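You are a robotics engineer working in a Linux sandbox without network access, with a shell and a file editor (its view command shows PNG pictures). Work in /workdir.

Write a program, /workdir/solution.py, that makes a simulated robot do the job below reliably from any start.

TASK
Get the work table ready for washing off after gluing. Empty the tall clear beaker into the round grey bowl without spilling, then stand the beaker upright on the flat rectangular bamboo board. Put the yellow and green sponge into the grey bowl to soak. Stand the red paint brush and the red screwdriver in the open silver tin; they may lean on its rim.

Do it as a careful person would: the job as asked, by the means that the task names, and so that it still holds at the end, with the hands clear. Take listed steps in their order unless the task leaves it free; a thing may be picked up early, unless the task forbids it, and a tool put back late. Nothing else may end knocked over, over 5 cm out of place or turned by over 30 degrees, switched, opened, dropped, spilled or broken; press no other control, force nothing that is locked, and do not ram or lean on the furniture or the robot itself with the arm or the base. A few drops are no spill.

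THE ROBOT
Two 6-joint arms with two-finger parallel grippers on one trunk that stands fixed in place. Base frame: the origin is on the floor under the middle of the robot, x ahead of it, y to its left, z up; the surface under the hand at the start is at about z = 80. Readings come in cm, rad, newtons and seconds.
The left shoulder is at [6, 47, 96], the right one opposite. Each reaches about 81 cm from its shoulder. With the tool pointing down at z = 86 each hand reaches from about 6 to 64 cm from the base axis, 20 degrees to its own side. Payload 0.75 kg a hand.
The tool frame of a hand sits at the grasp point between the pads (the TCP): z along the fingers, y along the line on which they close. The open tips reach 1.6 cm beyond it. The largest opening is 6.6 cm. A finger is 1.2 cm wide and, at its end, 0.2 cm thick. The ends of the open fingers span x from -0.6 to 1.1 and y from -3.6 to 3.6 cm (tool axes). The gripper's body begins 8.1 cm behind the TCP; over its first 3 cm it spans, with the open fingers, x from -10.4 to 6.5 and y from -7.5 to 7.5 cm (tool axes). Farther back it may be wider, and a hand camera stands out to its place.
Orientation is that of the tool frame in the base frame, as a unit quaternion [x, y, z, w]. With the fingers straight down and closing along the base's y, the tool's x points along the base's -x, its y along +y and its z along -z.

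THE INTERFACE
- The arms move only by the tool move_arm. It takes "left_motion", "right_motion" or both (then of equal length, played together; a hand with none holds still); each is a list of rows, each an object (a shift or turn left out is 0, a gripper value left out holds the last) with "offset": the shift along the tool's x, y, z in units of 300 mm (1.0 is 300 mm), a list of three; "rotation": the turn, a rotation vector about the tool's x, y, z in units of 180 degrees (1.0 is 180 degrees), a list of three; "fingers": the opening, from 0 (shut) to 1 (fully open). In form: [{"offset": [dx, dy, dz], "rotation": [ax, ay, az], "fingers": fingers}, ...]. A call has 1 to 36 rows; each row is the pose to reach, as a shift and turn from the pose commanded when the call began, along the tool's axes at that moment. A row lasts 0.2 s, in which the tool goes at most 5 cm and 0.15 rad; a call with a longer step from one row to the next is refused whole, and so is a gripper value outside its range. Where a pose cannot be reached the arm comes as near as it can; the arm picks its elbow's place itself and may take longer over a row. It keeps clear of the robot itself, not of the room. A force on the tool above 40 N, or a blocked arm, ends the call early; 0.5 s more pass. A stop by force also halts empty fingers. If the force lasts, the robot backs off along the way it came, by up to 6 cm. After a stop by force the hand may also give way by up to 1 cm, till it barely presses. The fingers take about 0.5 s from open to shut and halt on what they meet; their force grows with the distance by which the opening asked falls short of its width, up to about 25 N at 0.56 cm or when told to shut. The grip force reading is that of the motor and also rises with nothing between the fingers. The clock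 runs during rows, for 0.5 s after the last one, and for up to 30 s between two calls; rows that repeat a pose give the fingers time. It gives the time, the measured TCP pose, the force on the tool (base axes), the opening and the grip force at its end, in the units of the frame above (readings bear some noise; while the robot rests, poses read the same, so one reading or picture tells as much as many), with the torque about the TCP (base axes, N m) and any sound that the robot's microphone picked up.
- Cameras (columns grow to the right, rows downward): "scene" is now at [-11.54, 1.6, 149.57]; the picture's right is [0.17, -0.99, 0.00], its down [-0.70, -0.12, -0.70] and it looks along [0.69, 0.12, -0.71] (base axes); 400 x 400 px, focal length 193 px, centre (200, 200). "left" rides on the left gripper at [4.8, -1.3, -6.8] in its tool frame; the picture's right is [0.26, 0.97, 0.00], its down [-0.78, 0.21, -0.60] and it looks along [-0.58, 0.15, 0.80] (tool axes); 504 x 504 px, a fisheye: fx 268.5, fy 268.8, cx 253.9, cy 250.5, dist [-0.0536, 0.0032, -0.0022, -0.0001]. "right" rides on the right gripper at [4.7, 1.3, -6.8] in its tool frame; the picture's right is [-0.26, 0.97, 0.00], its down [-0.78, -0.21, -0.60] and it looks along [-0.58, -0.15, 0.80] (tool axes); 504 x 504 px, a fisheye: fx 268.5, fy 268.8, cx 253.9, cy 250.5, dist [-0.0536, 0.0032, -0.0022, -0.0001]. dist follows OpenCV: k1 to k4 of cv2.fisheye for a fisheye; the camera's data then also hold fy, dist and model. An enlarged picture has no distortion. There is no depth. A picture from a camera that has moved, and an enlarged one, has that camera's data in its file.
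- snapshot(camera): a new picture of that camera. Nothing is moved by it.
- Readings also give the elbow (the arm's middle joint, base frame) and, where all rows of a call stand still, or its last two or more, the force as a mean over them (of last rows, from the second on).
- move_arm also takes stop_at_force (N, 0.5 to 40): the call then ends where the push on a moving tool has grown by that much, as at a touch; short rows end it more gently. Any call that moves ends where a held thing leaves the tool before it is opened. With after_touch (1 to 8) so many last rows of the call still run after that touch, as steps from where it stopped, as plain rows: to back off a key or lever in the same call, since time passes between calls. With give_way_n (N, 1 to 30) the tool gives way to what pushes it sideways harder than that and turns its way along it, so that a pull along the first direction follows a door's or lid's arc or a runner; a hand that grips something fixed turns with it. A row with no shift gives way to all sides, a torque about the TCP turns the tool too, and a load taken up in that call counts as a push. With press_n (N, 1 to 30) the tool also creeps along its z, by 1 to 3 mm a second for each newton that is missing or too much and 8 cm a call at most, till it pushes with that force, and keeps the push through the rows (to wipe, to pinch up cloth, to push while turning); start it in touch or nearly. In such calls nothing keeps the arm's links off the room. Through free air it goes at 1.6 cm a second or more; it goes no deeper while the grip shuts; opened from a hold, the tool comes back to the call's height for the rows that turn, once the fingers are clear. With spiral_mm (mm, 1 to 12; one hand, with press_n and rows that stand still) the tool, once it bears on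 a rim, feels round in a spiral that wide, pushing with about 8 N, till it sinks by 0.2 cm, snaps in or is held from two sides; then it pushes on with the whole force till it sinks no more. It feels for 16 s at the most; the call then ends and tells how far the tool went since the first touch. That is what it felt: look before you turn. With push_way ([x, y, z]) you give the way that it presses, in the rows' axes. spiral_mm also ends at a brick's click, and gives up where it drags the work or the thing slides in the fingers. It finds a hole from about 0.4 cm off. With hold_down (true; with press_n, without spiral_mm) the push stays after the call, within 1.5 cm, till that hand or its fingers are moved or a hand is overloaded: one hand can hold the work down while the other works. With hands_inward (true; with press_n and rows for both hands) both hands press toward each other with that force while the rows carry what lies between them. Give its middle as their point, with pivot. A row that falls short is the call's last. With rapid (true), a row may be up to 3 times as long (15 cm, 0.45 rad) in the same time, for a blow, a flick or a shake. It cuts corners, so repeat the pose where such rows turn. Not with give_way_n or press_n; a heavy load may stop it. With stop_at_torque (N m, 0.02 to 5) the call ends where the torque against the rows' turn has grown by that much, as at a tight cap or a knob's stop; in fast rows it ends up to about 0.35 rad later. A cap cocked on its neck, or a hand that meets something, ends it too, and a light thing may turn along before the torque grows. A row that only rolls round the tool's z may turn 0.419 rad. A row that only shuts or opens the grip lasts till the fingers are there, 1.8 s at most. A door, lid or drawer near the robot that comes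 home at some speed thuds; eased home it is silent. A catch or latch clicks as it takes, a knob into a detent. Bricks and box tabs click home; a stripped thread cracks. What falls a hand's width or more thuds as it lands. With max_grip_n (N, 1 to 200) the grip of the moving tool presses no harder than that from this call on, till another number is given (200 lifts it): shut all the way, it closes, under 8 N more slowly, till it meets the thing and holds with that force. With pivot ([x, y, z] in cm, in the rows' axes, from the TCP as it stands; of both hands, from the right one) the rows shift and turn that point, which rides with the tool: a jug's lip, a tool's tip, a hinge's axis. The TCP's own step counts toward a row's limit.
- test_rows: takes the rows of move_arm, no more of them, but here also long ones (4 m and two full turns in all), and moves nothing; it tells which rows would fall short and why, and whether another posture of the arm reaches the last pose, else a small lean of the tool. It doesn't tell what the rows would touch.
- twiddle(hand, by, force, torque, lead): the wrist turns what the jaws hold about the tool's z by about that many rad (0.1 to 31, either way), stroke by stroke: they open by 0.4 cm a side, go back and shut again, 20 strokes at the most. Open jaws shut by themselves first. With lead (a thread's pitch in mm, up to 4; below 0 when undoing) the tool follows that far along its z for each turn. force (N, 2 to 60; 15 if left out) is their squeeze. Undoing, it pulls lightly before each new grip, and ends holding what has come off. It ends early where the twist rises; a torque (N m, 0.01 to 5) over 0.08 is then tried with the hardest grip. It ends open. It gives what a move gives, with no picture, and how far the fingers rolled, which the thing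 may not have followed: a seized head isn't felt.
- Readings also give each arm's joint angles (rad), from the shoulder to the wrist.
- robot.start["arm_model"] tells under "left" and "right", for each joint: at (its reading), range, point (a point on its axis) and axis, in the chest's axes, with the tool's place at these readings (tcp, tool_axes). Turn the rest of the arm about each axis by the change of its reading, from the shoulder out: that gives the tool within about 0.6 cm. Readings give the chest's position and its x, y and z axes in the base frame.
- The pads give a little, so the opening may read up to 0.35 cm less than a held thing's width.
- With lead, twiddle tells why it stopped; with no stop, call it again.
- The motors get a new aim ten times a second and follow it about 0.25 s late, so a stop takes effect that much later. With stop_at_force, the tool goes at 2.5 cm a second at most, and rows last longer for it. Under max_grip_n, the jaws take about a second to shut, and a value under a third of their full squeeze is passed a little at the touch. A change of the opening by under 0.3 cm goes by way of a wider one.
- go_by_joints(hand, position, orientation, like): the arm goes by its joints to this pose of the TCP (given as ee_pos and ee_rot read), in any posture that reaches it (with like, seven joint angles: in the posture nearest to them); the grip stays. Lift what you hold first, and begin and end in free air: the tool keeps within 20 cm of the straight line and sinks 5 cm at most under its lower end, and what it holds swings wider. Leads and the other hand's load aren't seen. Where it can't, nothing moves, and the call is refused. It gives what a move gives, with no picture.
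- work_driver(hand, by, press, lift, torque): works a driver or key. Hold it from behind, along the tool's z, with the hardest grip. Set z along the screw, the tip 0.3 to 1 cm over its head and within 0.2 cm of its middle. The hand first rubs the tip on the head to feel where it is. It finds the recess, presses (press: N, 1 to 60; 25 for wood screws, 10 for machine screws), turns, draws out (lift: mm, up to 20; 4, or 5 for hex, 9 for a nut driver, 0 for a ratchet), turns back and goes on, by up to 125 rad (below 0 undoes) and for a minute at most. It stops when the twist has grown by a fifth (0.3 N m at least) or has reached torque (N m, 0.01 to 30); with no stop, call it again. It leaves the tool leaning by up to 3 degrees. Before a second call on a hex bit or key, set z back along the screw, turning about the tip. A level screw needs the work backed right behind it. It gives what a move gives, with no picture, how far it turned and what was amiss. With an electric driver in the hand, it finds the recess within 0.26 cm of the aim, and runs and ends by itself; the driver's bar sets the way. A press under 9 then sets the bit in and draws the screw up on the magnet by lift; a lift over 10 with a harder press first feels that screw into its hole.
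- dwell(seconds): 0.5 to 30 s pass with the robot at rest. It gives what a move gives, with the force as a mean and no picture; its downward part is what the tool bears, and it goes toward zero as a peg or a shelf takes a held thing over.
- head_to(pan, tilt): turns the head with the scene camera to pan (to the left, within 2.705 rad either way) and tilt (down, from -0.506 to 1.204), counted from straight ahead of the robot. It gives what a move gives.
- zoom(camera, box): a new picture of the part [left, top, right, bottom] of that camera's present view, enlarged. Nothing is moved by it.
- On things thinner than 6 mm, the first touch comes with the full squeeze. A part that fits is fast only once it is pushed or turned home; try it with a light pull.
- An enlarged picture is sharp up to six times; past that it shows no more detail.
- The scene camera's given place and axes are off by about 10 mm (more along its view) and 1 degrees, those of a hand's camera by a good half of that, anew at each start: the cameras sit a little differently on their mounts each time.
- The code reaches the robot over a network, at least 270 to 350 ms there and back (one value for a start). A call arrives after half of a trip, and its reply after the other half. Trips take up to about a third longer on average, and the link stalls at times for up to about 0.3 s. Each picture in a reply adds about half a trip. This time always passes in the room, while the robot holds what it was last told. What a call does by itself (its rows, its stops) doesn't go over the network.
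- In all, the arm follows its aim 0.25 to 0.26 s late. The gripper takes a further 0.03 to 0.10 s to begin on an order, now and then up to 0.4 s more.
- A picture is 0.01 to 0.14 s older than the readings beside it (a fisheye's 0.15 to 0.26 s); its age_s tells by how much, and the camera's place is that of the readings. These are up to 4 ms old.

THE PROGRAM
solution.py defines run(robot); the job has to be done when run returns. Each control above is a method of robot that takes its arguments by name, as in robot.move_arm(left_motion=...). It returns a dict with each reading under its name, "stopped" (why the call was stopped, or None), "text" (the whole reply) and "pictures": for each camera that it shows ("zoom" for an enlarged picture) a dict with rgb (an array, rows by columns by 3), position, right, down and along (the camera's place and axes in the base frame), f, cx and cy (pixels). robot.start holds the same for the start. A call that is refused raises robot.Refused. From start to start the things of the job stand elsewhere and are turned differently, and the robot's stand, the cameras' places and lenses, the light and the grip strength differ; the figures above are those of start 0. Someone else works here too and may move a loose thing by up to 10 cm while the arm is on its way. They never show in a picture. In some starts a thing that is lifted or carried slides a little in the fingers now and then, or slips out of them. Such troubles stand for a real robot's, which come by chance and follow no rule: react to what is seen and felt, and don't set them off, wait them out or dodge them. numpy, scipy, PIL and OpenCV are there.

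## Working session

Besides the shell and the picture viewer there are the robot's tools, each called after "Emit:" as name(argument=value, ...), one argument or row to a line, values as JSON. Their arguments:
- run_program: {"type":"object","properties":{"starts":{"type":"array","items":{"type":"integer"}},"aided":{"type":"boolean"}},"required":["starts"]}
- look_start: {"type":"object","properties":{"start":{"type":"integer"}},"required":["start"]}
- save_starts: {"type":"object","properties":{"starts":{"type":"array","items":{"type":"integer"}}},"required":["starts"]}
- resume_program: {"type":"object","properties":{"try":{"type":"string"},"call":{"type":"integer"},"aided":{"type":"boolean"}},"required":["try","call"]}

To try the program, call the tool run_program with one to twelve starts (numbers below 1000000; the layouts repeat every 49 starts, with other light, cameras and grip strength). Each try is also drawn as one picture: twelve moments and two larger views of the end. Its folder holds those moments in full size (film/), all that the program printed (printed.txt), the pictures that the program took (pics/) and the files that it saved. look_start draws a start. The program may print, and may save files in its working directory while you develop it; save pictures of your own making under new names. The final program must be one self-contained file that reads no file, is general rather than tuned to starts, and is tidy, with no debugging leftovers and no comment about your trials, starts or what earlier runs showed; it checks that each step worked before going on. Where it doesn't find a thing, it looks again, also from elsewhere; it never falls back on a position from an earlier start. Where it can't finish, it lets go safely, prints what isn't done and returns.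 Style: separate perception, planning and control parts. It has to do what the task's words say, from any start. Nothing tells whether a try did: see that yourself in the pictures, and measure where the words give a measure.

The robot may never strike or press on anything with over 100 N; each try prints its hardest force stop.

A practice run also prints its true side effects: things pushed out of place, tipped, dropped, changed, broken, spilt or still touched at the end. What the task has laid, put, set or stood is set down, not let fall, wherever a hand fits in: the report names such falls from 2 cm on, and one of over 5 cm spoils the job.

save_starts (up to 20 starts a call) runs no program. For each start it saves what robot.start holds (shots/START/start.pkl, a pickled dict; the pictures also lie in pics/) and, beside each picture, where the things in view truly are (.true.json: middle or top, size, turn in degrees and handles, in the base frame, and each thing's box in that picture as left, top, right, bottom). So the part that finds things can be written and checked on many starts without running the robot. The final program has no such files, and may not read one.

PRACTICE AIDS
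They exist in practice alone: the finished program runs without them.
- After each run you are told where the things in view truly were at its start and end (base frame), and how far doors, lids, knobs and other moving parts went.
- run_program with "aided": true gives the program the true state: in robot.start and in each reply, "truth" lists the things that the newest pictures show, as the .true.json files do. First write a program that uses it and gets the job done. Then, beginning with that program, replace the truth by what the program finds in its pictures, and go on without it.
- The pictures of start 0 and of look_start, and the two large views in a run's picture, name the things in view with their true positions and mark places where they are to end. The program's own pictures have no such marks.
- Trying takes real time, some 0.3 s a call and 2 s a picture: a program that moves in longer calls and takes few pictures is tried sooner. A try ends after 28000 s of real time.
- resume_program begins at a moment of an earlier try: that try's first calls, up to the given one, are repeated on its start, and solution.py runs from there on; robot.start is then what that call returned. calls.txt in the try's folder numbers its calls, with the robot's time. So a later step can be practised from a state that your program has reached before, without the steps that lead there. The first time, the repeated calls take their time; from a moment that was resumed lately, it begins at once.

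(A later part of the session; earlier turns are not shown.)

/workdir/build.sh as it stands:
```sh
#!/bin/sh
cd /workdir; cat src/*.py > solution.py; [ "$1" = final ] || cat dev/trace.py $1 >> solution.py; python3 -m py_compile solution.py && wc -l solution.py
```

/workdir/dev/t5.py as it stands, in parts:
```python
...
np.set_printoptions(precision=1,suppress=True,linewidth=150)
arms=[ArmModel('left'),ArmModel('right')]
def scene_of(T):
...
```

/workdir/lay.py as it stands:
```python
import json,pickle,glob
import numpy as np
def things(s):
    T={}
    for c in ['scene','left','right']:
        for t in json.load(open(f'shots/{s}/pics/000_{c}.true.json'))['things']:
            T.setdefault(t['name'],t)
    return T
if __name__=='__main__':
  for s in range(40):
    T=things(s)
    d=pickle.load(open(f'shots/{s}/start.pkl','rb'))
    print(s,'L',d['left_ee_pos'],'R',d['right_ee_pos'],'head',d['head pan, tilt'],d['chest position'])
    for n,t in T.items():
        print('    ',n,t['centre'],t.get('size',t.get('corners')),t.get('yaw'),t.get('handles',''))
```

```bash
cd /workdir && cat src/h_job.py
```

```text
# ======================================================================================
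# The job
# ======================================================================================

class Job:
    TRIES = 5

    def __init__(self, robot):
        self.robot = robot
        self.arms = {side: Arm(robot, side) for side in ("left", "right")}
        self.eyes = Eyes(robot, list(self.arms.values()))
        self.scene = Scene()
        self.planner = Planner(self.scene, [arm.model for arm in self.arms.values()])
        self.watcher = None                     # the free arm, while its camera is aimed at the tin
        self.poured = False

    # ---- looking ----

    @property
    def held(self):
        return [arm.held for arm in self.arms.values() if arm.load]

    def look(self, points):
        """Look at these places and bring the scene up to date. Gives the views and what has moved."""
        views = self.eyes.head_views(points)
        return views, self.scene.update(views, self.held)

    def survey(self):
        self.scene.map_table(self.look(Eyes.TILES)[0])

    def search_by_head(self, pan):
        for arm in self.arms.values():
            self.step_aside(arm)
        if pan is not None:
            self.eyes.turn_head(pan)
        self.survey()

    def search_by_hand(self, y):
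        """Look down on a part of the table with the camera of a free hand."""
        arm, point = self.arms["left" if y > 0 else "right"], np.array([34.0, y, TABLE + 32])
        if arm.load is None:
            self.travel(arm, arm.model.joints(point, rot_y(np.pi + 10 * DEG)), ArmModel.OPEN)
            self.scene.update(self.eyes.wide_views(arm, self.scene.things.values()), self.held, by_hand=True)
            self.search_by_head(None)

    def need(self, *names):
        """See to it that these things are found: with the arms aside, the head turned, or a hand's camera."""
        searches = ([(self.search_by_head, pan) for pan in (None, None, 0.12, -0.12, 0.0)]
                    + [(self.search_by_hand, y) for y in (15, -15, 35, -35)])
        while missing := [name for name in names if name not in self.scene.things]:
            if not searches:
                raise Trouble("not found: the " + " and the ".join(missing))
            search, where = searches.pop(0)
            search(where)

    def unmoved(self, name):
        """Whether this thing and its neighbours are still where the plan takes them to be."""
        return not self.look([self.scene.things[name].middle])[1]

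    def stayed(self, thing):
        """Whether a thing at the hand is still in its place, but for a nudge."""
        self.look([thing.middle])
        return thing.name in self.scene.things and self.scene.things[thing.name].apart_from(thing) < 2.5

    def tin_views(self, name, height):
        """Views of a tool at the tin, from the head and from the watching hand."""
        tin = self.scene.things[TIN]
        views = self.eyes.head_views([tin.middle + height * UP], 0.18)
        if self.watcher:
            views += self.eyes.side_views(self.watcher, tin.middle + 8 * UP, tin)
        for view in views:
            view.leave_out([tool for tool in self.scene.contents(TIN) if tool.name != name], wall_of=tin)
        return views

    def in_place(self, name):
        """Whether a new picture shows a thing in or on its holder."""
        self.need(HOLDER[name])
        views, _ = self.look([self.scene.things[HOLDER[name]].middle])
        holder = self.scene.things.get(HOLDER[name])
        if holder is None:
            return False
        if name == BEAKER:
            return paling_by(views[0], self.scene.things[BEAKER], holder) > 0.12
        if name == SPONGE:
            return share_of_bowl(views[0], holder) > 0.45
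        views[0].leave_out(self.scene.contents(TIN))
        tin = views[0].refine(holder, 3)
        if tin.seen > 0.5 and tin.thing.apart_from(holder) < 2:
            self.scene.things[TIN] = tin.thing
        seen = sight_in_tin(self.tin_views(name, 6), name, self.scene.things[TIN])
        self.scene.things[name] = seen.thing
        return seen.match > 0.45 and seen.match * seen.seen > 0.065

    def confirm(self, name):
        """Check that a thing is where it was put, with the arms aside if it is not seen at once."""
        if self.in_place(name):
            return
        for arm in sorted(self.arms.values(), key=lambda arm: arm is self.watcher):
            self.step_aside(arm)
            if self.in_place(name):
                return
        self.scene.stowed.remove(name)
        del self.scene.things[name]
        raise Trouble(f"the {name} is not seen at the {HOLDER[name]}")

    # ---- moving ----

    def other(self, arm):
        return self.arms["right" if arm.side == "left" else "left"]

    def travel(self, arm, q, width=None):
        way = self.planner.route(arm.model, arm.aim, q, width or arm.width, arm.load)
        if arm is self.watcher:
            self.watcher = None
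        arm.move(way, STEADY if arm.load else BRISK, width)

    def step_aside(self, arm):
        """Take an arm out of the view of the table; a load keeps its slant."""
        if arm.load is None:
            goal = arm.rest
        else:
            tcp, axes = arm.model.pose(np.append(arm.rest[0], arm.aim[1:]))
            goal = arm.model.joints(arm.model.pose(arm.rest)[0] + at_height(ArmModel.HAND * axes[:, 2], 0), axes)
        if goal is not None and np.abs(goal - arm.aim).max() > 0.01:
            self.travel(arm, goal, None if arm.load else ArmModel.OPEN)

    def bring(self, arm, use, target):
        """Carry the load to the first posture of its plan, following the target if that is moved."""
        for _ in range(self.TRIES):
            self.need(target)
            plan = use(arm.model, arm.load)
            if plan is None:
                raise Trouble(f"the {target} can't be reached with the {arm.load.name} as it is held")
            self.travel(arm, plan.postures[0])
            if self.unmoved(target):
                return plan
        raise Trouble(f"the {target} keeps moving")

    def take(self, name, use):
        """Get a thing into a hand in a way that suits `use`, bringing it elsewhere first if need be."""
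        for _ in range(2 * self.TRIES):
            for arm in self.arms.values():
                if arm.load and use(arm.model, arm.load):
                    return arm
                if arm.load:
                    self.lay_down(arm, self.planner.onto_table(arm.model, arm.load, use))
            self.need(name, HOLDER[name], *[BOWL] * (not self.poured))
            plan = self.planner.fetch(self.scene.things[name], use)
            if plan is None:
                raise Trouble(f"there is no free grip on the {name}")
            (self.haul if plan.hauls else self.pick_up)(self.scene.things[name], plan)
        raise Trouble(f"the {name} keeps moving")

    def haul(self, thing, plan):
        """Slide a thing nearer under the fingertips, and see where it has got to."""
        arm = self.arms[plan.arm.side]
        self.step_aside(self.other(arm))
        self.travel(arm, plan.postures[0], plan.width)
        if self.unmoved(thing.name):
            arm.move(plan.postures[1:], SLOW)
            arm.shift(9 * UP, STEADY)
            self.step_aside(arm)
            del self.scene.things[thing.name]
            self.survey()

    def pick_up(self, thing, plan):
        """Grip and lift a thing, unless something is seen to have moved on the way to it."""
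        arm, name = self.arms[plan.arm.side], thing.name
        self.step_aside(self.other(arm))
        high = plan.above(HOVER[name])
        self.travel(arm, high[0], plan.width)
        if not self.unmoved(name):
            return
        if name == SPONGE:
            self.eyes.hand_view(arm)
        arm.move(high[1:], STEADY)
        there = self.unmoved(name) and (name != SPONGE or self.straddle(arm, thing, plan))
        thin = name in (BRUSH, DRIVER)
        if there:
            arm.shift((plan.goal[0][2] + 1.2 * thin - arm.aimed[0][2]) * UP)
        if not there or not (name == SPONGE or self.stayed(thing)):
            arm.shift((plan.goal[0][2] + HOVER[name] - arm.aimed[0][2]) * UP)
            arm.move(high[::-1], STEADY)
            return
        if thin:
            arm.touch_down(2.4)
        self.scene.things.pop(name, None)
        arm.grip(plan.load)
        arm.shift(HOVER[name] * UP)
        arm.move(high[-2::-1], STEADY)

    def straddle(self, arm, thing, plan):
        """Get the fingertips past the edges of a thing that only just fits between them, if it is there.

        The hand comes down canted and to one side, and the lower finger nudges the thing on while the other sinks.
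        """
        across = unit(np.cross(UP, plan.cant))
        along = np.cross(UP, across)
        planned = (thing.middle - plan.goal[0] - ArmModel.TIP * plan.goal[1][:, 2]) @ along
        arm.shift(NUDGE[0] * across, turn=plan.cant)
        sag = 0.0                               # how much lower the hand is than it reads
        for _ in range(3):
            view = self.eyes.hand_view(arm)
            if view is None:
                break
            seen = sight_near(view, view.refine(thing, 2).thing, [0.8, 0.8, 0.4], np.array([3, 3, 5]) * DEG)
            way = seen.thing.place(thing.axes.T @ UP * (thing.top - thing.middle[2])) - arm.tips
            aside, ahead = way @ across + NUDGE[0], way @ along - planned
            askew = wrap(seen.thing.yaw + np.pi / 2 - bearing(arm.axes[:, 1]), np.pi)
            if seen.match < 0.35 or abs(aside) > 2 or abs(ahead) > 3 or abs(askew) > 20 * DEG:
                return False
            sag = 0.7 * np.clip(seen.thing.middle[2] - thing.middle[2], -0.5, 1.2)
            if abs(aside) < 0.25 and abs(ahead) < 0.8 and abs(askew) < 4 * DEG:
                break
            arm.shift(0.8 * (aside * across + ahead * along) - 0.05 * UP, turn=askew * UP)
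        arm.shift((thing.top - 0.15 + 0.6 * abs(arm.axes[2, 0]) + sag + arm.lag - arm.tips[2]) * UP)
        arm.shift((NUDGE[1] - NUDGE[0]) * across - 0.1 * UP, (0.25, 0.04))
        arm.shift((NUDGE[2] - NUDGE[1]) * across - 1.5 * UP, (0.25, 0.04), -plan.cant)
        return True

    def let_go(self, arm, plan, press, holder=None):
        """Lower the load by its plan till it rests (`press` cm beyond at most) and open."""
        standing = arm.load.in_room(*plan.goal).axes[2, 0] < -0.7
        nose = [arm.load.half[0] * standing, 0, 0]
        for q in [*plan.postures[1:-2:1 if standing else 2], plan.postures[-2]][0 if standing else 1:]:
            tcp, axes = arm.model.pose(q)
            drift = at_height(arm.load.in_room(tcp, axes).place(nose) - arm.held.place(nose), 0)
            arm.shift(drift * (np.linalg.norm(drift) > 0.2) + (tcp[2] - arm.aimed[0][2]) * UP)
            if arm.lag > 0.9:
                break
        short = arm.tcp[2] - plan.goal[0][2]
        blocked = short > (4.5 if arm.load.name == BEAKER else 3.0)
        if blocked or (holder and not self.stayed(holder)):
            arm.move(plan.above(min(short + 0.5, 10))[::-1], SLOW)
            raise Trouble(f"the {arm.load.name} met something" if blocked else f"the {holder.name} was moved")
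        arm.touch_down(short + press)
        if holder:
            self.scene.stow(arm.held)
        arm.open(plan.width)

    def lay_down(self, arm, plan):
        if plan is None:
            raise Trouble(f"there is no free place to lay the {arm.load.name} down")
        self.travel(arm, plan.postures[0])
        self.let_go(arm, plan, 1.2)
        arm.move(plan.postures[-2::-1], STEADY)
        self.step_aside(arm)
        self.survey()

    # ---- the steps ----

    def get_ready(self):
        for arm in self.arms.values():
            arm.jump(arm.rest)
        self.eyes.turn_head(0.0)
        self.survey()

    def empty_beaker(self):
        arm = self.take(BEAKER, self.planner.pour_and_stand)
        plan = self.bring(arm, self.planner.pour, BOWL)
        arm.move(plan.postures[1:3], SLOW)
        if not self.unmoved(BOWL):
            arm.move(plan.postures[1::-1], SLOW)
            raise Trouble("the bowl was moved")
        arm.move(plan.postures[3:], POURING)
        arm.play([arm.aim] * 10)
        upended = arm.held.axes[2, 2] < -0.2
        arm.move(plan.postures[-2::-1], (1.0, 0.05))
        if not upended:
            raise Trouble("the beaker was not tipped far enough to run empty")
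        self.poured = True

    def stand_beaker(self, name):
        arm = self.take(name, self.planner.onto_board)
        plan = self.bring(arm, self.planner.onto_board, BOARD)
        self.let_go(arm, plan, 1.2, self.scene.things[BOARD])
        arm.move(plan.postures[-2::-1], (1.0, 0.05))

    def soak_sponge(self, name):
        arm = self.take(name, self.planner.into_bowl)
        plan = self.bring(arm, self.planner.into_bowl, BOWL)
        plan = plan.shifted(-sideways_error(self.eyes.head_views([arm.held.middle], 0.18)[0], arm.held))
        self.let_go(arm, plan, 0.0, self.scene.things[BOWL])
        arm.move(plan.postures[-2::-1], SLOW)
        for depth in (1.2, 2.1, 2.7, 3.3):          # if it clings to the fingers, the bowl's floor frees it
            if self.in_place(name):
                return
            arm.move(plan.postures[1:], SLOW)
            arm.touch_down(depth)
            arm.move(plan.postures[::-1], SLOW)

    def stand_tool(self, name):
        arm = self.take(name, self.planner.into_tin)
        free = self.other(arm)
        self.bring(arm, self.planner.into_tin, TIN)
        post = self.planner.lookout(free.model, self.scene.things[TIN].middle + 8 * UP, bearing(arm.axes[:, 2]))
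        if post:
            self.travel(free, post.postures[0], ArmModel.OPEN)
            self.watcher = free
        plan = self.aim_tool(arm)
        self.let_go(arm, plan, 0.3, self.scene.things[TIN])
        arm.shift(-5 * unit(arm.axes[:, 2] - 0.3 * UP))
        arm.shift(10 * UP, STEADY)

    def aim_tool(self, arm):
        """See how a tool truly hangs and bring it over the tin, looking again after a large correction."""
        gripped = arm.load
        nose = [gripped.half[0], 0, 0]
        for _ in range(3):
            before = arm.load.place(nose)
            seen = sight_held(self.tin_views(gripped.name, 12), gripped, arm.tcp, arm.axes)
            if seen.match > 0.5 and seen.seen > 0.3:
                arm.load = seen.thing.in_hand(arm.tcp, arm.axes)
            plan = self.bring(arm, self.planner.into_tin, TIN)
            if np.linalg.norm(arm.load.place(nose) - before) < 2:
                break
        return plan

    def put_away(self, name, handle):
        if name not in self.scene.stowed:
            handle(name)
        self.confirm(name)

    def look_over(self):
        for arm in self.arms.values():
            if arm is not self.watcher:
                self.step_aside(arm)
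        for name in (BRUSH, SPONGE, BEAKER):
            if name not in self.scene.stowed:
                raise Trouble(f"the {name} has not stayed at the {HOLDER[name]}")
            self.confirm(name)

    # ---- when a step fails ----

    def recover(self):
        """Get the hands up and free, and find out anew what lies where."""
        readings = self.robot.dwell(seconds=0.5)
        for arm in self.arms.values():
            arm.read(readings)
            if arm.empty and np.abs(arm.aim - arm.rest).max() > 0.01:
                if arm.load and self.scene.over_holder(arm.held) and self.poured:
                    self.scene.stow(arm.held)
                loose = min(arm.width + 2 * (arm.squeeze > 1), ArmModel.OPEN)
                scraping = arm.width < 0.1 and arm.tips[2] < TABLE + 1.5
                arm.open(0.0 if scraping else grip_on(arm.load).gape if arm.load else loose)
                arm.shift(np.clip(TABLE + 20 - arm.tcp[2], 0, 11) * UP, STEADY)
                self.step_aside(arm)
        if self.eyes.fix is not None:
            self.survey()

    def attempt(self, action):
        try:
            action()
            return True
        except (Trouble, self.robot.Refused) as trouble:
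            print(f"Trouble: {trouble}.")
            return False

    def clear_hand(self, arm):
        if arm.load:
            self.lay_down(arm, self.planner.onto_table(arm.model, arm.load))
        self.step_aside(arm)

    def run(self):
        steps = [("look over the table", self.get_ready),
                 ("empty the beaker into the bowl", self.empty_beaker),
                 ("stand the beaker on the board", lambda: self.put_away(BEAKER, self.stand_beaker)),
                 ("put the sponge into the bowl", lambda: self.put_away(SPONGE, self.soak_sponge)),
                 ("stand the paint brush in the tin", lambda: self.put_away(BRUSH, self.stand_tool)),
                 ("stand the screwdriver in the tin", lambda: self.put_away(DRIVER, self.stand_tool)),
                 ("see that everything has stayed in place", self.look_over)]
        tries = 0
        while steps and tries < self.TRIES:
            if self.attempt(steps[0][1]):
                steps, tries = steps[1:], 0
            else:
                tries += 1
                self.attempt(self.recover)
        for arm in self.arms.values():
            self.attempt(lambda: self.clear_hand(arm))
        print("Not done: " + "; ".join(title for title, _ in steps) + "." if steps else "The job is done.")


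def run(robot):
    Job(robot).run()
```

```bash
cd /workdir && cat src/g_control.py
```

```text
# ======================================================================================
# Control
# ======================================================================================

BRISK, STEADY, SLOW, POURING = (2.6, 0.11), (1.5, 0.06), (0.6, 0.04), (0.5, 0.013)     # cm and rad a row


class Arm:
    """Drives one soft arm through postures, making up for its joints' friction and sag."""

    def __init__(self, robot, side):
        self.robot = robot
        self.side = side
        self.model = ArmModel(side)
        self.read(robot.start)
        self.aim = self.q                       # the posture that the arm is meant to have
        self.command = None                     # the pose that it was last told, if that is known
        self.way = np.zeros(6)                  # the direction in which each joint last turned
        self.load = None                        # what it holds, in the hand's frame
        rest = np.array([24.0, 36.0 if side == "left" else -40.0, 114.0])
        self.rest = self.model.joints(rest, self.model.in_plane(rest))

    def read(self, reply):
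        self.tcp = np.array(reply[f"{self.side}_ee_pos"], float)
        self.axes = Rotation.from_quat(reply[f"{self.side}_ee_rot"]).as_matrix()
        self.q = np.delete(np.array(reply[f"{self.side}_joint angles"], float), 2)
        self.width = reply[f"{self.side}_grip_width"]
        self.squeeze = reply[f"{self.side}_grasp_force"]
        self.upthrust = reply[f"{self.side}_wrist_force"][2]

    @property
    def aimed(self):
        return self.model.pose(self.aim)

    @property
    def tips(self):
        return self.tcp + ArmModel.TIP * self.axes[:, 2]

    @property
    def held(self):
        return self.load.in_room(self.tcp, self.axes)

    @property
    def empty(self):
        return self.load is None or self.width < 0.3 * grip_on(self.load).shut or self.squeeze < 1.0

    @property
    def lag(self):
        """How far the hand is above where it is meant to be."""
        return self.tcp[2] - self.aimed[0][2]

    def jump(self, q):
        """Go to a posture through free air, or stay in it, in a way that makes the commanded pose known."""
        way = np.sign(q - self.q)
        tcp, axes = self.model.pose(q + self.lead(q, way))
        reply = self.robot.go_by_joints(hand=self.side, position=tcp.tolist(), like=np.insert(q, 2, 0).tolist(),
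                                        orientation=Rotation.from_matrix(axes).as_quat().tolist())
        self.read(reply)
        self.way, self.aim, self.command = way, q, (tcp, axes)
        if reply["stopped"]:
            self.aim, self.command = self.q, None
            raise Trouble(f"the {self.side} arm {reply['stopped']}")

    def lead(self, q, way):
        """How far each joint's command has to be ahead of its aim."""
        tcp, axes = self.model.pose(q)
        reach = np.linalg.norm((tcp - 12 * axes[:, 2] - self.model.shoulder)[:2])
        friction = np.array([4, 8 + 0.32 * reach, 11, 4, 5, 4]) / 1000
        sag = np.array([0, 0.78 * (reach - 14), 7, -3, 1, 0]) / 1000
        return friction * way - sag

    def play(self, postures, fingers=None, restarts=3, **options):
        """Send a row for each posture, and one more where the shoulder turns back."""
        if self.command is None:
            self.jump(self.q)
        states = [(self.aim, self.way)]
        for q in postures:
            aim, way = states[-1]
            turned = np.clip(way + (q - aim) / 0.004, -1, 1)
            if abs(turned[1] - way[1]) > 0.8:
                states.append((aim, way + 0.65 * (turned - way)))
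            states.append((q, turned))
        for first in range(1, len(states), 36):
            batch, (origin, frame) = states[first:first + 36], self.command
            commands = [self.model.pose(q + self.lead(q, way)) for q, way in batch]
            rows = [{"offset": (frame.T @ (tcp - origin) / 30).tolist(),
                     "rotation": (vector_of(frame.T @ axes) / np.pi).tolist(),
                     **({} if fingers is None else {"fingers": float(fingers)})} for tcp, axes in commands]
            reply = self.robot.move_arm(**{f"{self.side}_motion": rows}, **options)
            (self.aim, self.way), self.command = batch[-1], commands[-1]
            if not self.arrived(reply, restarts > 0):
                passed = np.argmin([np.abs(q - self.q).max() for q, _ in batch])
                rest = [q for q, _ in states[first + passed:]]
                self.play(stepped(self.model, self.q, rest[0], *SLOW) + rest[1:], fingers, restarts - 1, **options)
                return

    def arrived(self, reply, may_go_on):
        """Whether a call ran through. False if it was stopped for a harmless reason; else raises Trouble."""
        self.read(reply)
        stop = reply["stopped"] or ("is out of reach" if "out of reach" in reply["text"] else "")
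        if stop:
            self.aim, self.command = self.q, None
        if self.load is not None and self.empty:
            raise Trouble(f"the {self.load.name} is no longer between the fingers")
        stretched = self.model.span(self.tcp, self.axes) > ArmModel.EASY - 1
        friction = "force" in stop and stretched and abs(self.upthrust) < 20
        if stop and not (may_go_on and (friction or "left the tool" in stop)):
            raise Trouble(f"the {self.side} arm {stop}")
        astray = np.linalg.norm(self.tcp - self.aimed[0])
        if astray > 3:
            raise Trouble(f"the {self.side} hand is {astray:.1f} cm from where it was sent")
        return not stop

    def move(self, postures, pace, width=None):
        """Go through these postures; the fingers open to `width` on the way."""
        fine = np.array([self.aim] + [q for a, b in zip([self.aim, *postures], postures)
                                      for q in stepped(self.model, a, b, pace[0] / 4, pace[1] / 4)])
        rows = np.linspace(0, len(fine) - 1, (len(fine) + 2) // 4 + 1)[1:].round().astype(int)
        self.play(list(fine[rows]), None if width is None else width / ArmModel.OPEN)

    def shift(self, offset, pace=SLOW, turn=(0, 0, 0)):
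        """Move the fingertips in a line, but for drawing the hand in where a long rise would stretch the arm."""
        postures, span = [], self.model.span(*self.aimed) + (1.0 if offset[2] > 5 else 6.0)
        for share in np.linspace(0, 1, int(np.linalg.norm(offset) / 2 + np.linalg.norm(turn) / 0.06) + 2)[1:]:
            tcp, axes = self.model.shifted(*self.aimed, share * offset, share * np.array(turn))
            postures.append(self.model.joints(self.model.drawn_in(tcp, axes, span), axes))
            if postures[-1] is None:
                raise Trouble(f"the {self.side} arm is at the end of its travel")
        self.move(postures, pace)

    def touch_down(self, depth):
        """Sink in short steps, by `depth` at most, till the hand stops following."""
        usual = min(self.lag, 0.5)
        for _ in range(int(round(depth / 0.3))):
            self.shift(-0.3 * UP, (0.15, 0.04))
            if self.lag > usual + 0.33:
                self.ease_off()
                return
            usual = min(usual + 0.03, self.lag)

    def ease_off(self):
        """Take back the push with which the hand bears on something; of a light push a trace is left."""
        tcp, axes = self.aimed
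        self.aim = self.model.joints(tcp + (self.lag - 0.1) * UP, axes)
        if self.aim is None or self.upthrust > 14:
            self.aim, self.way = self.q, np.zeros(6)
        self.play([self.aim] * 2)

    def close_in(self, width):
        """Narrow the fingers in short steps, so as not to jolt what they meet."""
        widths = np.linspace(self.width, width, max(int((self.width - width) / 0.35), 1) + 1)[1:]
        rows = [{"fingers": float(share)} for share in widths / ArmModel.OPEN]
        self.arrived(self.robot.move_arm(**{f"{self.side}_motion": rows}), True)

    def grip(self, load):
        """Shut the fingers on a thing: hard, or on the sponge just enough to dent it."""
        width, force = (1.5, 6) if load.name == SPONGE else (0.0, 200)
        if load.name == BEAKER:
            self.close_in(0.4)
        self.play([self.aim] * 5, width / ArmModel.OPEN, max_grip_n=force)
        for _ in range(5):
            before = self.width
            self.play([self.aim] * 2)
            if self.width > before - 0.3:
                break
        self.load = load
        if self.empty:
            raise Trouble(f"the fingers shut without the {load.name} between them")

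    def open(self, width):
        """Let go, easing the fingers apart."""
        self.load = None
        self.play([self.aim] * 2, min(self.width + 0.8, width) / ArmModel.OPEN)
        self.play([self.aim] * 3, width / ArmModel.OPEN, max_grip_n=200)
```

```bash
cd /workdir && sed -i 's/^arms=\[ArmModel/tipped=lambda t,a: rot_z(t)@rot_y(a)@rot_z(-t)\narms=[ArmModel/' dev/t5.py && ./build.sh && cat dev/lib.py | head -30 && nproc && (cd dev; for k in 0 1 2 3; do (timeout 550 python3 t5.py $(seq $k 4 48) > /tmp/t5_$k.txt 2>&1 &) ; done; sleep 1; echo started)
```

```text
1929 solution.py
import sys,glob;sys.path[:0]=['/workdir','/workdir/dev']
import pickle,json,time,os
from mont import mont
_s=''.join(open(f).read() for f in sorted(glob.glob('/workdir/src/*.py')))
open('/tmp/sol_all.py','w').write(_s);sys.path.insert(0,'/tmp');sys.dont_write_bytecode=True
from sol_all import *
TN={BEAKER:'tall plastic beaker',BOWL:'grey water bowl',BOARD:'bamboo panel',SPONGE:'sponge',BRUSH:'paint brush',TIN:'brush tin',DRIVER:'red screwdriver'}
def tyaw(t):
    if 'corners' in t:
        C=np.array(t['corners'])[:,:2];return bearing(max([C[1]-C[0],C[2]-C[1]],key=np.linalg.norm))
    return (t.get('yaw') or 0)*DEG
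def true_things(T): return {n:Thing.lying(n,T[k]['centre'],tyaw(T[k]) if MODELS[n].period else 0) for n,k in TN.items()}
def overlay(im,cam,thing,col=(255,0,255)):
    for c,p in thing.model.parts:
        cv2.polylines(im,[cv2.convexHull(np.round(np.clip(cam.project(thing.place(p)),-4000,4000)*16).astype(np.int32))],True,col,1,cv2.LINE_AA,4)
def pic(f):
    p=json.load(open(f[:-4]+'.json'));p['rgb']=cv2.imread(f)[...,::-1].copy();return p
2
started
```

```bash
cd /workdir && cat src/f_plan.py
```

```text
# ======================================================================================
# Planning
# ======================================================================================

@dataclass
class Plan:
    """Postures that lead from free air to where the hand acts."""
    arm: ArmModel
    postures: list
    cost: float
    load: Thing                     # in the hand's frame
    width: float                    # of the open fingers
    cant: np.ndarray = None         # the hand's turn while it works its fingers past the sponge's edges
    hauls: bool = False             # the thing is slid along the table instead of being gripped

    @property
    def goal(self):
        return self.arm.pose(self.postures[-1])

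    def above(self, height):
        """The postures down to this height above the goal."""
        return [q for q in self.postures if self.arm.pose(q)[0][2] > self.goal[0][2] + height - 0.01]

    def shifted(self, offset):
        """The plan moved a little, if the arm reaches that."""
        postures = [self.arm.joints(*self.arm.shifted(*self.arm.pose(q), offset, (0, 0, 0))) for q in self.postures]
        return self if any(q is None for q in postures) else replace(self, postures=postures)


Grip = namedtuple("Grip", "spot cost shut gape")        # where along a thing, and the fingers' widths there

GRIPS = {
    BEAKER: [Grip(0.0, 0, 0.3, 4.0)],
    SPONGE: [Grip(spot, 0.4 * abs(spot), 4.0, 6.6) for spot in (0.0, 1.3, -1.3, 2.2, -2.2)],
    BRUSH: [Grip(-4.8, 0, 2.0, 4.4), Grip(-2.2, 14, 1.2, 4.0), Grip(2.6, 16, 3.7, 6.0)],
    DRIVER: [Grip(-4.8, 0, 2.1, 4.8), Grip(-0.6, 14, 2.1, 4.8), Grip(4.2, 18, 0.5, 3.0)],
}
HOVER = {BEAKER: 5.8, SPONGE: 4.2, BRUSH: 3.5, DRIVER: 3.8}
POUR = ((40, 18.5), (50, 15.5), (60, 13.0), (70, 11.0), (80, 10.3), (90, 10.3), (100, 10.8), (110, 12.0))
NUDGE = (-0.65, 0.4, 1.3)           # the hand's way across the sponge: coming down, touching it, level again


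def grip_on(load):
    """The listed grip that comes nearest to how a load is held."""
    return min(GRIPS[load.name], key=lambda grip: abs(grip.spot + load.middle @ load.axes[:, 0]))


def cheapest(options, work_out, enough=6, seconds=8.0):
    """The cheapest plan that `work_out` makes of the options, each of which begins with its least cost."""
    plans, deadline = [], time.process_time() + seconds
    for option in sorted(options, key=lambda option: option[0]):
        if len(plans) >= enough or any(plan.cost <= option[0] for plan in plans) or time.process_time() > deadline:
            break
        plan = work_out(*option[1:])
        if plan:
            plans.append(replace(plan, cost=plan.cost + option[0]))
    return min(plans, key=lambda plan: plan.cost, default=None)


def stepped(arm, start, end, shift, turn):
    """Postures from one to the next, so close that the tool moves and turns by no more than given."""
    poses = [arm.pose(q) for q in np.linspace(start, end, 7)]
    count = 6 * max(max(np.linalg.norm(a[0] - b[0]) / shift, np.linalg.norm(vector_of(a[1].T @ b[1])) / turn)
                    for a, b in zip(poses, poses[1:]))
    return list(np.linspace(start, end, max(int(np.ceil(count - 0.05)), 1) + 1)[1:])


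def rim_grips(beaker):
    """Ways to pinch the beaker's rim with the fingers along its wall, as cost, TCP, tool axes and load."""
    taper = np.arctan2(beaker.half[0] - beaker.model.foot_radius, beaker.model.size[2])
    for yaw, side, lean in product(np.arange(0, 360, 15) * DEG, (-1, 1), (0, 10, -10, 20, -20, 30, -30)):
        axes = rot_z(yaw) @ rot_y(np.pi - lean * DEG) @ rot_x(side * taper)
        tcp = at_height(beaker.middle + side * 4.2 * axes[:, 1], beaker.top - 2.5)
        yield abs(lean) / 8, tcp, axes, beaker.in_hand(tcp, axes)


def flat_grips(thing):
    """Ways to grip a lying thing across its length, as cost, TCP, tool axes and load."""
    if thing.name == SPONGE:
        turn_costs, depth = {0: 0, 180: 0}, thing.top - 2.5
    else:
        turn_costs, depth = {0: 0, 10: 0.87, -10: 0.87, 180: 12}, TABLE + 0.1
    for grip, turn, lean, cant in product(GRIPS[thing.name], turn_costs, range(-42, 43, 6), (0, 6, -6, 12, -12)):
        tips = np.array(list(product((-0.6, 1.1), (-grip.gape / 2, grip.gape / 2), [ArmModel.TIP])))
        square = rot_z(np.pi * (turn != 180)) @ rot_y(np.pi - lean * DEG)
        axes = rot_z(thing.yaw + wrap(turn * DEG, np.pi)) @ rot_x(cant * DEG) @ square
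        point = thing.place([grip.spot, 0, 0])
        tcp = at_height(point - axes @ [0.25, 0, 0.8], depth - (tips @ axes[2]).min())
        held = (rot_z(thing.yaw) @ square).T @ thing.axes
        load = Thing(thing.name, axes.T @ (point - tcp) * [1, 0, 1] - held[:, 0] * grip.spot, held)
        yield abs(lean) / 10 + abs(cant) / 3 + turn_costs[turn] + grip.cost, tcp, axes, load


class Planner:
    """Finds grips, and ways to move them, that keep clear of what stands on the table."""

    def __init__(self, scene, arms):
        self.scene = scene
        self.arms = arms

    def clearance(self, arm, postures, width, load=None, spare=None, low=True):
        """The least gap to anything. Fingers and load may touch `spare` and, if `low`, the table."""
        balls = [arm.balls(q, width) for q in postures]
        middles, radii = np.array([middle for middle, _ in balls]), balls[0][1]
        working = np.arange(len(radii)) < len(ArmModel.FINGERS)
        if load is not None:
            skin = np.array([load.in_room(*arm.pose(q)).skin() for q in postures])
            middles = np.concatenate([middles, skin], axis=1)
            radii = np.append(radii, np.zeros(skin.shape[1]))
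            working = np.append(working, np.ones(skin.shape[1], bool))
        gaps = np.where(working & low, np.inf, middles[..., 2] - self.scene.floor(middles))
        for name, thing in self.scene.things.items():
            if load is None or name != load.name:
                gaps = np.minimum(gaps, np.where(working & (name == spare), np.inf, thing.distance(middles)))
        return float((gaps - radii).min())

    @staticmethod
    def column(arm, tcp, axes, straight, rise, slant=(0, 0, 0)):
        """Postures from `rise` above a pose down to it, the last `straight` cm in a line; or None."""
        heights = [*np.arange(rise, straight + 0.5, -2.0), *np.linspace(straight, 0, int(straight / 1.3) + 2)]
        span = max(arm.span(tcp, axes), arm.span(tcp + slant + straight * UP, axes))
        postures = []
        for height in heights[::-1]:
            point = tcp + height * UP + np.multiply(slant, min(height / straight, 1))
            postures.insert(0, arm.joints(arm.drawn_in(point, axes, span), axes))
            if postures[0] is None or span > arm.REACH:
                return None
        return postures

    def rated(self, arm, postures, load, gap, least=0.3):
        """A plan that costs the more the tighter it fits and the nearer the joints are to their stops."""
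        if gap < least:
            return None
        strain = ramp(np.abs(postures).max(0)[[3, 5]], np.array([0.8, 2.85]), np.array([1.5, 3.0])).sum()
        stretch = max(arm.span(*arm.pose(min(postures, key=lambda q: q[2]))) - arm.EASY, 0) ** 2 / 2
        tightness = 4 * ramp(gap, 2.2, 0) ** 2 + 20 * max(0.3 - gap, 0)
        return Plan(arm, postures, tightness + strain + stretch, load, grip_on(load).gape)

    def route(self, arm, start, end, width, load):
        """Postures that join two in free air, going no higher than it takes to pass everything."""
        def raised(q, height):
            tcp, axes = arm.pose(q)
            return arm.joints(arm.drawn_in(tcp + height * UP, axes, arm.span(tcp, axes)), axes) if height else q

        wanted = min(4.0 if load else 3.0, self.clearance(arm, [start, end], width, load, low=False) - 0.3)
        tried = []
        for first, last in sorted(product((0, 4, 8, 12, 18), repeat=2), key=sum):
            corners = [start, raised(start, first), raised(end, last), end]
            if all(q is not None for q in corners):
                way = [q for a, b in zip(corners, corners[1:]) for q in stepped(arm, a, b, 2.0, 0.15)]
                tried.append((self.clearance(arm, way, width, load, low=False), corners[1:]))
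                if tried[-1][0] >= wanted:
                    break
        gap, corners = max(tried, key=lambda way: way[0])
        if gap < min(wanted, 1.0):
            raise Trouble("there is no free way for the arm")
        return corners

    def fetch(self, thing, use):
        """A plan to grip a thing for `use` or, where that is awkward, first to slide or carry it elsewhere.

        Only as a last resort may the hand brush against a neighbour.
        """
        def elsewhere(arm, load):
            return self.onto_table(arm, load, use)

        tight = partial(self.pick, least=-0.4)
        ways = [(0, self.pick, use), (8, self.pick, elsewhere), (40, tight, use), (48, tight, elsewhere)]
        if thing.name == SPONGE:
            ways.append((3.5, self.haul, use))
        return cheapest(ways, lambda way, purpose: way(thing, purpose), seconds=60)

    def pick(self, thing, use, enough=40, least=0.3):
        """The best grip, by either hand, for which `use(arm, load)` finds a plan too."""
        def work_out(arm, tcp, axes, load):
            postures = self.column(arm, tcp, axes, HOVER[thing.name], 11.0)
            if postures is None:
                return None
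            gap = min(self.clearance(arm, postures, grip_on(load).gape, spare=thing.name),
                      self.clearance(arm, postures[:-2], grip_on(load).shut, load) + 1.0)
            plan = self.rated(arm, postures, load, gap, least)
            if plan and thing.name == SPONGE:
                plan = self.with_cant(plan, gap)
            key = (arm.side, *load.middle.round(1), *load.axes[:, 0 if load.model.period else 2].round(2))
            if plan and key not in sequels:
                sequels[key] = use(arm, load)
            if not plan or not sequels[key]:
                return None
            roll = abs(postures[0][5] - sequels[key].postures[0][5])
            return replace(plan, cost=plan.cost + sequels[key].cost + 0.1 * roll)

        sequels = {}
        grips = rim_grips(thing) if thing.name == BEAKER else flat_grips(thing)
        return cheapest([(cost, arm, *grip) for (cost, *grip), arm in product(grips, self.arms)], work_out, enough)

    def with_cant(self, plan, gap):
        """A plan to grip the sponge, completed by the better side to cant the hand to; or None."""
        arm, (tcp, axes) = plan.arm, plan.goal
        across, own = unit(at_height(axes[:, 1], 0)), np.arcsin(axes[2, 1])

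        def work_out(angle):
            cant, side = np.cross(across, UP) * (angle - own), np.sign(angle) * across
            postures = [arm.joints(*arm.shifted(tcp, axes, NUDGE[stage] * side + rise * UP, share * cant))
                        for stage, rise, share in ((0, HOVER[SPONGE], 1), (0, 2.5, 1), (1, 2.5, 1), (2, 0, 0))]
            if any(q is None for q in postures):
                return None
            room = self.clearance(arm, postures, ArmModel.OPEN, spare=SPONGE) + 0.3
            entry = self.rated(arm, plan.postures + postures, plan.load, min(gap, room))
            return entry and replace(plan, cost=entry.cost, cant=cant)

        return cheapest([((17 - abs(angle)) / 4, angle * DEG + own / 3) for angle in (17, -17, 12, -12)
                         if angle * own > -0.1], work_out)

    def haul(self, thing, use):
        """Press two fingertips on a thing near its far edge, and slide it to where it can be gripped for `use`."""
        def stroke(arm, way, length, pitch):
            spot = thing.middle - way / max(*np.abs(way @ thing.axes) / (thing.half - 1.0), 0.35)
            tcp, axes = self.hang(arm, ArmModel.TIP * UP, at_height(spot, thing.top - 0.6), pitch, 0)
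            down = self.column(arm, tcp, axes, 3.0, 9.0)
            end = arm.joints(*arm.shifted(tcp, axes, length * way, (0, 0, 0)))
            if down is None or end is None:
                return None
            return self.rated(arm, down + [end], thing, self.clearance(arm, down + [end], 2.0, spare=thing.name))

        def work_out(arm, way, length):
            there = thing.nudged(length * way)
            if self.scene.floor(there.skin()).max() > TABLE or not self.scene.clear_of_others(there):
                return None
            plan = cheapest([(pitch / 100, arm, way, length, pitch * DEG) for pitch in range(10, 61, 10)], stroke)
            sequel = plan and Planner(self.scene.supposing(there), self.arms).pick(there, use, 10)
            return sequel and replace(plan, cost=plan.cost + sequel.cost, width=2.0, hauls=True)

        return cheapest([((length - 5) / 12 + abs(turn) / 30, arm,
                          heading(bearing(arm.shoulder - thing.middle) + turn * DEG), length)
                         for arm, turn, length in product(self.arms, (0, 25, -25, 50, -50), (5, 8, 12))], work_out)

    def pour(self, arm, load):
        """Tip the beaker toward the robot with its lip, opposite the fingers, low over the bowl."""
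        side = np.sign(load.middle[1])
        lip = load.place(UP * load.half) + [0, side * load.half[0], 0]
        bowl = self.scene.things[BOWL].middle
        aim = bowl + 1.6 * heading(bearing(bowl - arm.shoulder))

        def work_out(extra):
            postures = []
            for pitch, height in POUR:
                tcp, axes = self.hang(arm, lip, at_height(aim, TABLE + height + extra), pitch * DEG, -side * np.pi / 2)
                nearest = arm.drawn_in(tcp, axes)
                postures.append(arm.joints(nearest, axes))
                if postures[-1] is None or np.linalg.norm(nearest - tcp) > np.interp(pitch, (50, 60, 70), (30, 6, 3.5)):
                    return None
            gap = self.clearance(arm, postures, grip_on(load).shut, load, low=False)
            return self.rated(arm, postures, load, gap, 1.0)

        return cheapest([(extra / 2, extra) for extra in (0, 1, 2, 3.5)], work_out)

    @staticmethod
    def hang(arm, point, place, pitch, roll):
        """The pose in the arm's plane that brings a point of the hand's frame to a place."""
        tcp = place
        for _ in range(4):
            tcp = place - arm.in_plane(tcp, pitch, roll) @ point
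        return tcp, arm.in_plane(tcp, pitch, roll)

    def set_down(self, arm, load, poses, spare=None):
        """The best way to bring a load down to one of these poses, each given with its cost."""
        def work_out(pose):
            axes = pose.axes @ load.axes.T
            postures = self.column(arm, pose.middle - axes @ load.middle, axes, 5.0, 11.0)
            if postures is None:
                return None
            gap = min(self.clearance(arm, postures, grip_on(load).gape, spare=spare or load.name),
                      self.clearance(arm, postures, grip_on(load).shut, load, spare) + 0.8)
            return self.rated(arm, postures, load, gap)

        return cheapest(poses, work_out, 12)

    def onto_board(self, arm, load):
        board = self.scene.things[BOARD]
        poses = []
        for x, y, roll in product((0, 2.5, -2.5, 4.5, -4.5), (0, 1.8, -1.8), np.arange(-150, 151, 15) * DEG):
            spot = board.place([x, y, 0])
            held = load.in_room(spot, arm.in_plane(spot, 0, roll - np.sign(load.middle[1]) * np.pi / 2))
            poses.append((abs(x) / 6 + abs(y) / 2 + abs(roll) / 4, Thing.lying(BEAKER, spot, held.yaw, on=board.top)))
        return self.set_down(arm, load, poses, BOARD)

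    def pour_and_stand(self, arm, load):
        pour = self.pour(arm, load)
        stand = pour and self.onto_board(arm, load)
        return stand and replace(pour, cost=pour.cost + stand.cost)

    def into_bowl(self, arm, load):
        """Sink a load into the bowl's water as deep as the open hand fits, with this upright and in the middle."""
        bowl = self.scene.things[BOWL]
        held = load.in_room(bowl.middle, arm.in_plane(bowl.middle))
        poses = []
        for turn, slope in product(np.arange(-180, 180, 15) * DEG, np.array([0, 8, -8, 16, -16]) * DEG):
            flat = self.laid_flat(held, bowl.middle, held.yaw + turn)
            pose = flat.nudged(2.0 * UP, heading(flat.yaw + np.pi / 2) * slope)
            tcp, fingers = pose.place(-load.middle @ load.axes), pose.axes @ load.axes[2]
            off = at_height(tcp + fingers * (bowl.top - tcp[2]) / fingers[2] - bowl.middle, 0)
            cost = abs(slope) + abs(turn) / 20 + 4 * (1 - fingers[2] ** 2)
            poses.append((cost, pose.nudged(-0.8 * off / max(np.linalg.norm(off), 1))))
        plan = self.set_down(arm, load, poses)
        return plan and plan.shifted(0.8 * UP * ramp(self.clearance(arm, plan.postures[-1:], plan.width), 1.7, 1.1))

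    @staticmethod
    def laid_flat(thing, place, yaw):
        """A thing laid on the table with the face up that is uppermost now."""
        roll = np.round(np.arctan2(thing.axes[2, 1], thing.axes[2, 2]) / (np.pi / 2)) * np.pi / 2
        return Thing.lying(thing.name, place, yaw, roll)

    def into_tin(self, arm, load):
        """Bring a tool's working end in through the middle of the tin and down to one side.

        The first tool is to lean away from the hand; the second goes where the first one's foot is.
        """
        tin = self.scene.things[TIN].middle
        tip, length = load.place([load.half[0], 0, 0]), load.axes[:, 0]
        if np.linalg.norm(tip) < MODELS[TIN].size[2] or length[0] < 0:      # held too short, or the wrong way round
            return None
        tools = self.scene.contents(TIN)
        alone = Planner(self.scene.without(tools), self.arms)
        side, radius = (tools[0].yaw, 2.1) if tools else (bearing(arm.shoulder - tin), 1.2)

        def work_out(foot, lean, skew):
            pitch = np.pi / 2 - lean - np.arcsin(length[2])
            tcp, axes = self.hang(arm, tip, at_height(tin + foot, TABLE + 0.7), pitch, skew - bearing(length))
            postures = self.column(arm, tcp, axes, 9.0, 11.5, -0.7 * foot)
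            if postures is None:
                return None
            gap = min(alone.clearance(arm, postures[-1:], grip_on(load).gape, spare=load.name),
                      alone.clearance(arm, postures, grip_on(load).shut, load))
            plan = self.rated(arm, postures, load, gap + 0.9, 1.1)
            return plan and replace(plan, cost=plan.cost + sum(self.crowding(plan, tool) for tool in tools))

        return cheapest([(abs(turn) / 45 + abs(lean - 10) / 12 + abs(skew) / 25,
                          radius * heading(side + turn * DEG), lean * DEG, skew * DEG)
                         for turn, lean, skew in product(range(-150, 181, 30), (10, 3, -6), (0, 9, -9))], work_out, 60)

    @staticmethod
    def crowding(plan, tool):
        """The cost of the hand's coming near a tool that stands in the tin."""
        middles, radii = plan.arm.balls(plan.postures[-1], plan.width)
        return 4 * max(1.0 - (tool.distance(middles) - radii).min(), 0) ** 2

    def lookout(self, arm, point, facing):
        """A posture, well clear of everything, whose hand camera looks at a point from near a bearing."""
        def work_out(way, elevation, roll):
            axes = rot_z(way) @ rot_y(-np.pi / 2 - elevation) @ rot_z(roll) @ rot_y(8 * DEG)
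            q = arm.joints(point + 36 * rot_z(way) @ rot_y(-elevation)[:, 0], axes)
            if q is None or q[0] < 0.1 or arm.chain(q)[1][0] > 52 or abs(q[4]) < 0.4:
                return None
            return self.clearance(arm, [q], ArmModel.OPEN, low=False) > 6 and Plan(arm, [q], abs(q[5]) / 20, None, 0)

        ways, rolls = np.arange(0, 360, 10) * DEG, np.arange(0, 360, 45) * DEG
        return cheapest([(abs(abs(wrap(way - facing)) - 0.7) + abs(elevation - 0.7), way, elevation, roll)
                         for way, elevation, roll in product(ways, (0.7, 0.9), rolls)], work_out, 10)

    def onto_table(self, arm, load, use=None):
        """Lay a load on a bare patch of the table; with `use`, so that it can then be gripped for that."""
        poses = []
        for spot, turn in product(self.scene.bare_spots(), np.arange(-180, 180, 30) * DEG):
            held = load.in_room(spot, arm.in_plane(spot))
            pose = self.laid_flat(held, spot, held.yaw + turn)
            hand = pose.middle - pose.axes @ load.axes.T @ load.middle
            far = max(np.linalg.norm((hand - other.shoulder)[:2]) for other in (self.arms if use else [arm]))
            poses.append((max(far - 50, 0) / 5 + abs(turn) / 10, pose))

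        def work_out(pose):
            plan = self.scene.has_room_for(pose) and self.set_down(arm, load, [(0, pose)])
            if plan and use:
                sequel = Planner(self.scene.supposing(pose), self.arms).pick(pose, use, 10)
                return sequel and replace(plan, cost=plan.cost + sequel.cost)
            return plan

        return cheapest(poses, work_out, 3)
```

```bash
sleep 100; cat /tmp/t5_*.txt | sort -n; pgrep -f t5.py | wc -l
```

```text
                       ~~~~^^^^^^^^^^^^^^^^^^^^^^^^^^^^^^^^^^^^^
                       ~~~~^^^^^^^^^^^^^^^^^^^^^^^^^^^^^^^^^^^^^
                       ~~~~^^^^^^^^^^^^^^^^^^^^^^^^^^^^^^^^^^^^^
                       ~~~~^^^^^^^^^^^^^^^^^^^^^^^^^^^^^^^^^^^^^
                       ~~~~~~^^^
                       ~~~~~~^^^
                       ~~~~~~^^^
                       ~~~~~~^^^
    for t in json.load(open(f'shots/{s}/pics/000_{c}.true.json'))['things']:
    for t in json.load(open(f'shots/{s}/pics/000_{c}.true.json'))['things']:
    for t in json.load(open(f'shots/{s}/pics/000_{c}.true.json'))['things']:
    for t in json.load(open(f'shots/{s}/pics/000_{c}.true.json'))['things']:
    try: T=true_things(things(s))
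    try: T=true_things(things(s))
    try: T=true_things(things(s))
    try: T=true_things(things(s))
  File "/workdir/dev/t5.py", line 36, in <module>
  File "/workdir/dev/t5.py", line 36, in <module>
  File "/workdir/dev/t5.py", line 36, in <module>
  File "/workdir/dev/t5.py", line 36, in <module>
  File "/workdir/lay.py", line 6, in things
  File "/workdir/lay.py", line 6, in things
  File "/workdir/lay.py", line 6, in things
  File "/workdir/lay.py", line 6, in things
FileNotFoundError: [Errno 2] No such file or directory: 'shots/0/pics/000_scene.true.json'
FileNotFoundError: [Errno 2] No such file or directory: 'shots/1/pics/000_scene.true.json'
FileNotFoundError: [Errno 2] No such file or directory: 'shots/2/pics/000_scene.true.json'
FileNotFoundError: [Errno 2] No such file or directory: 'shots/3/pics/000_scene.true.json'
Traceback (most recent call last):
Traceback (most recent call last):
Traceback (most recent call last):
Traceback (most recent call last):
0
```

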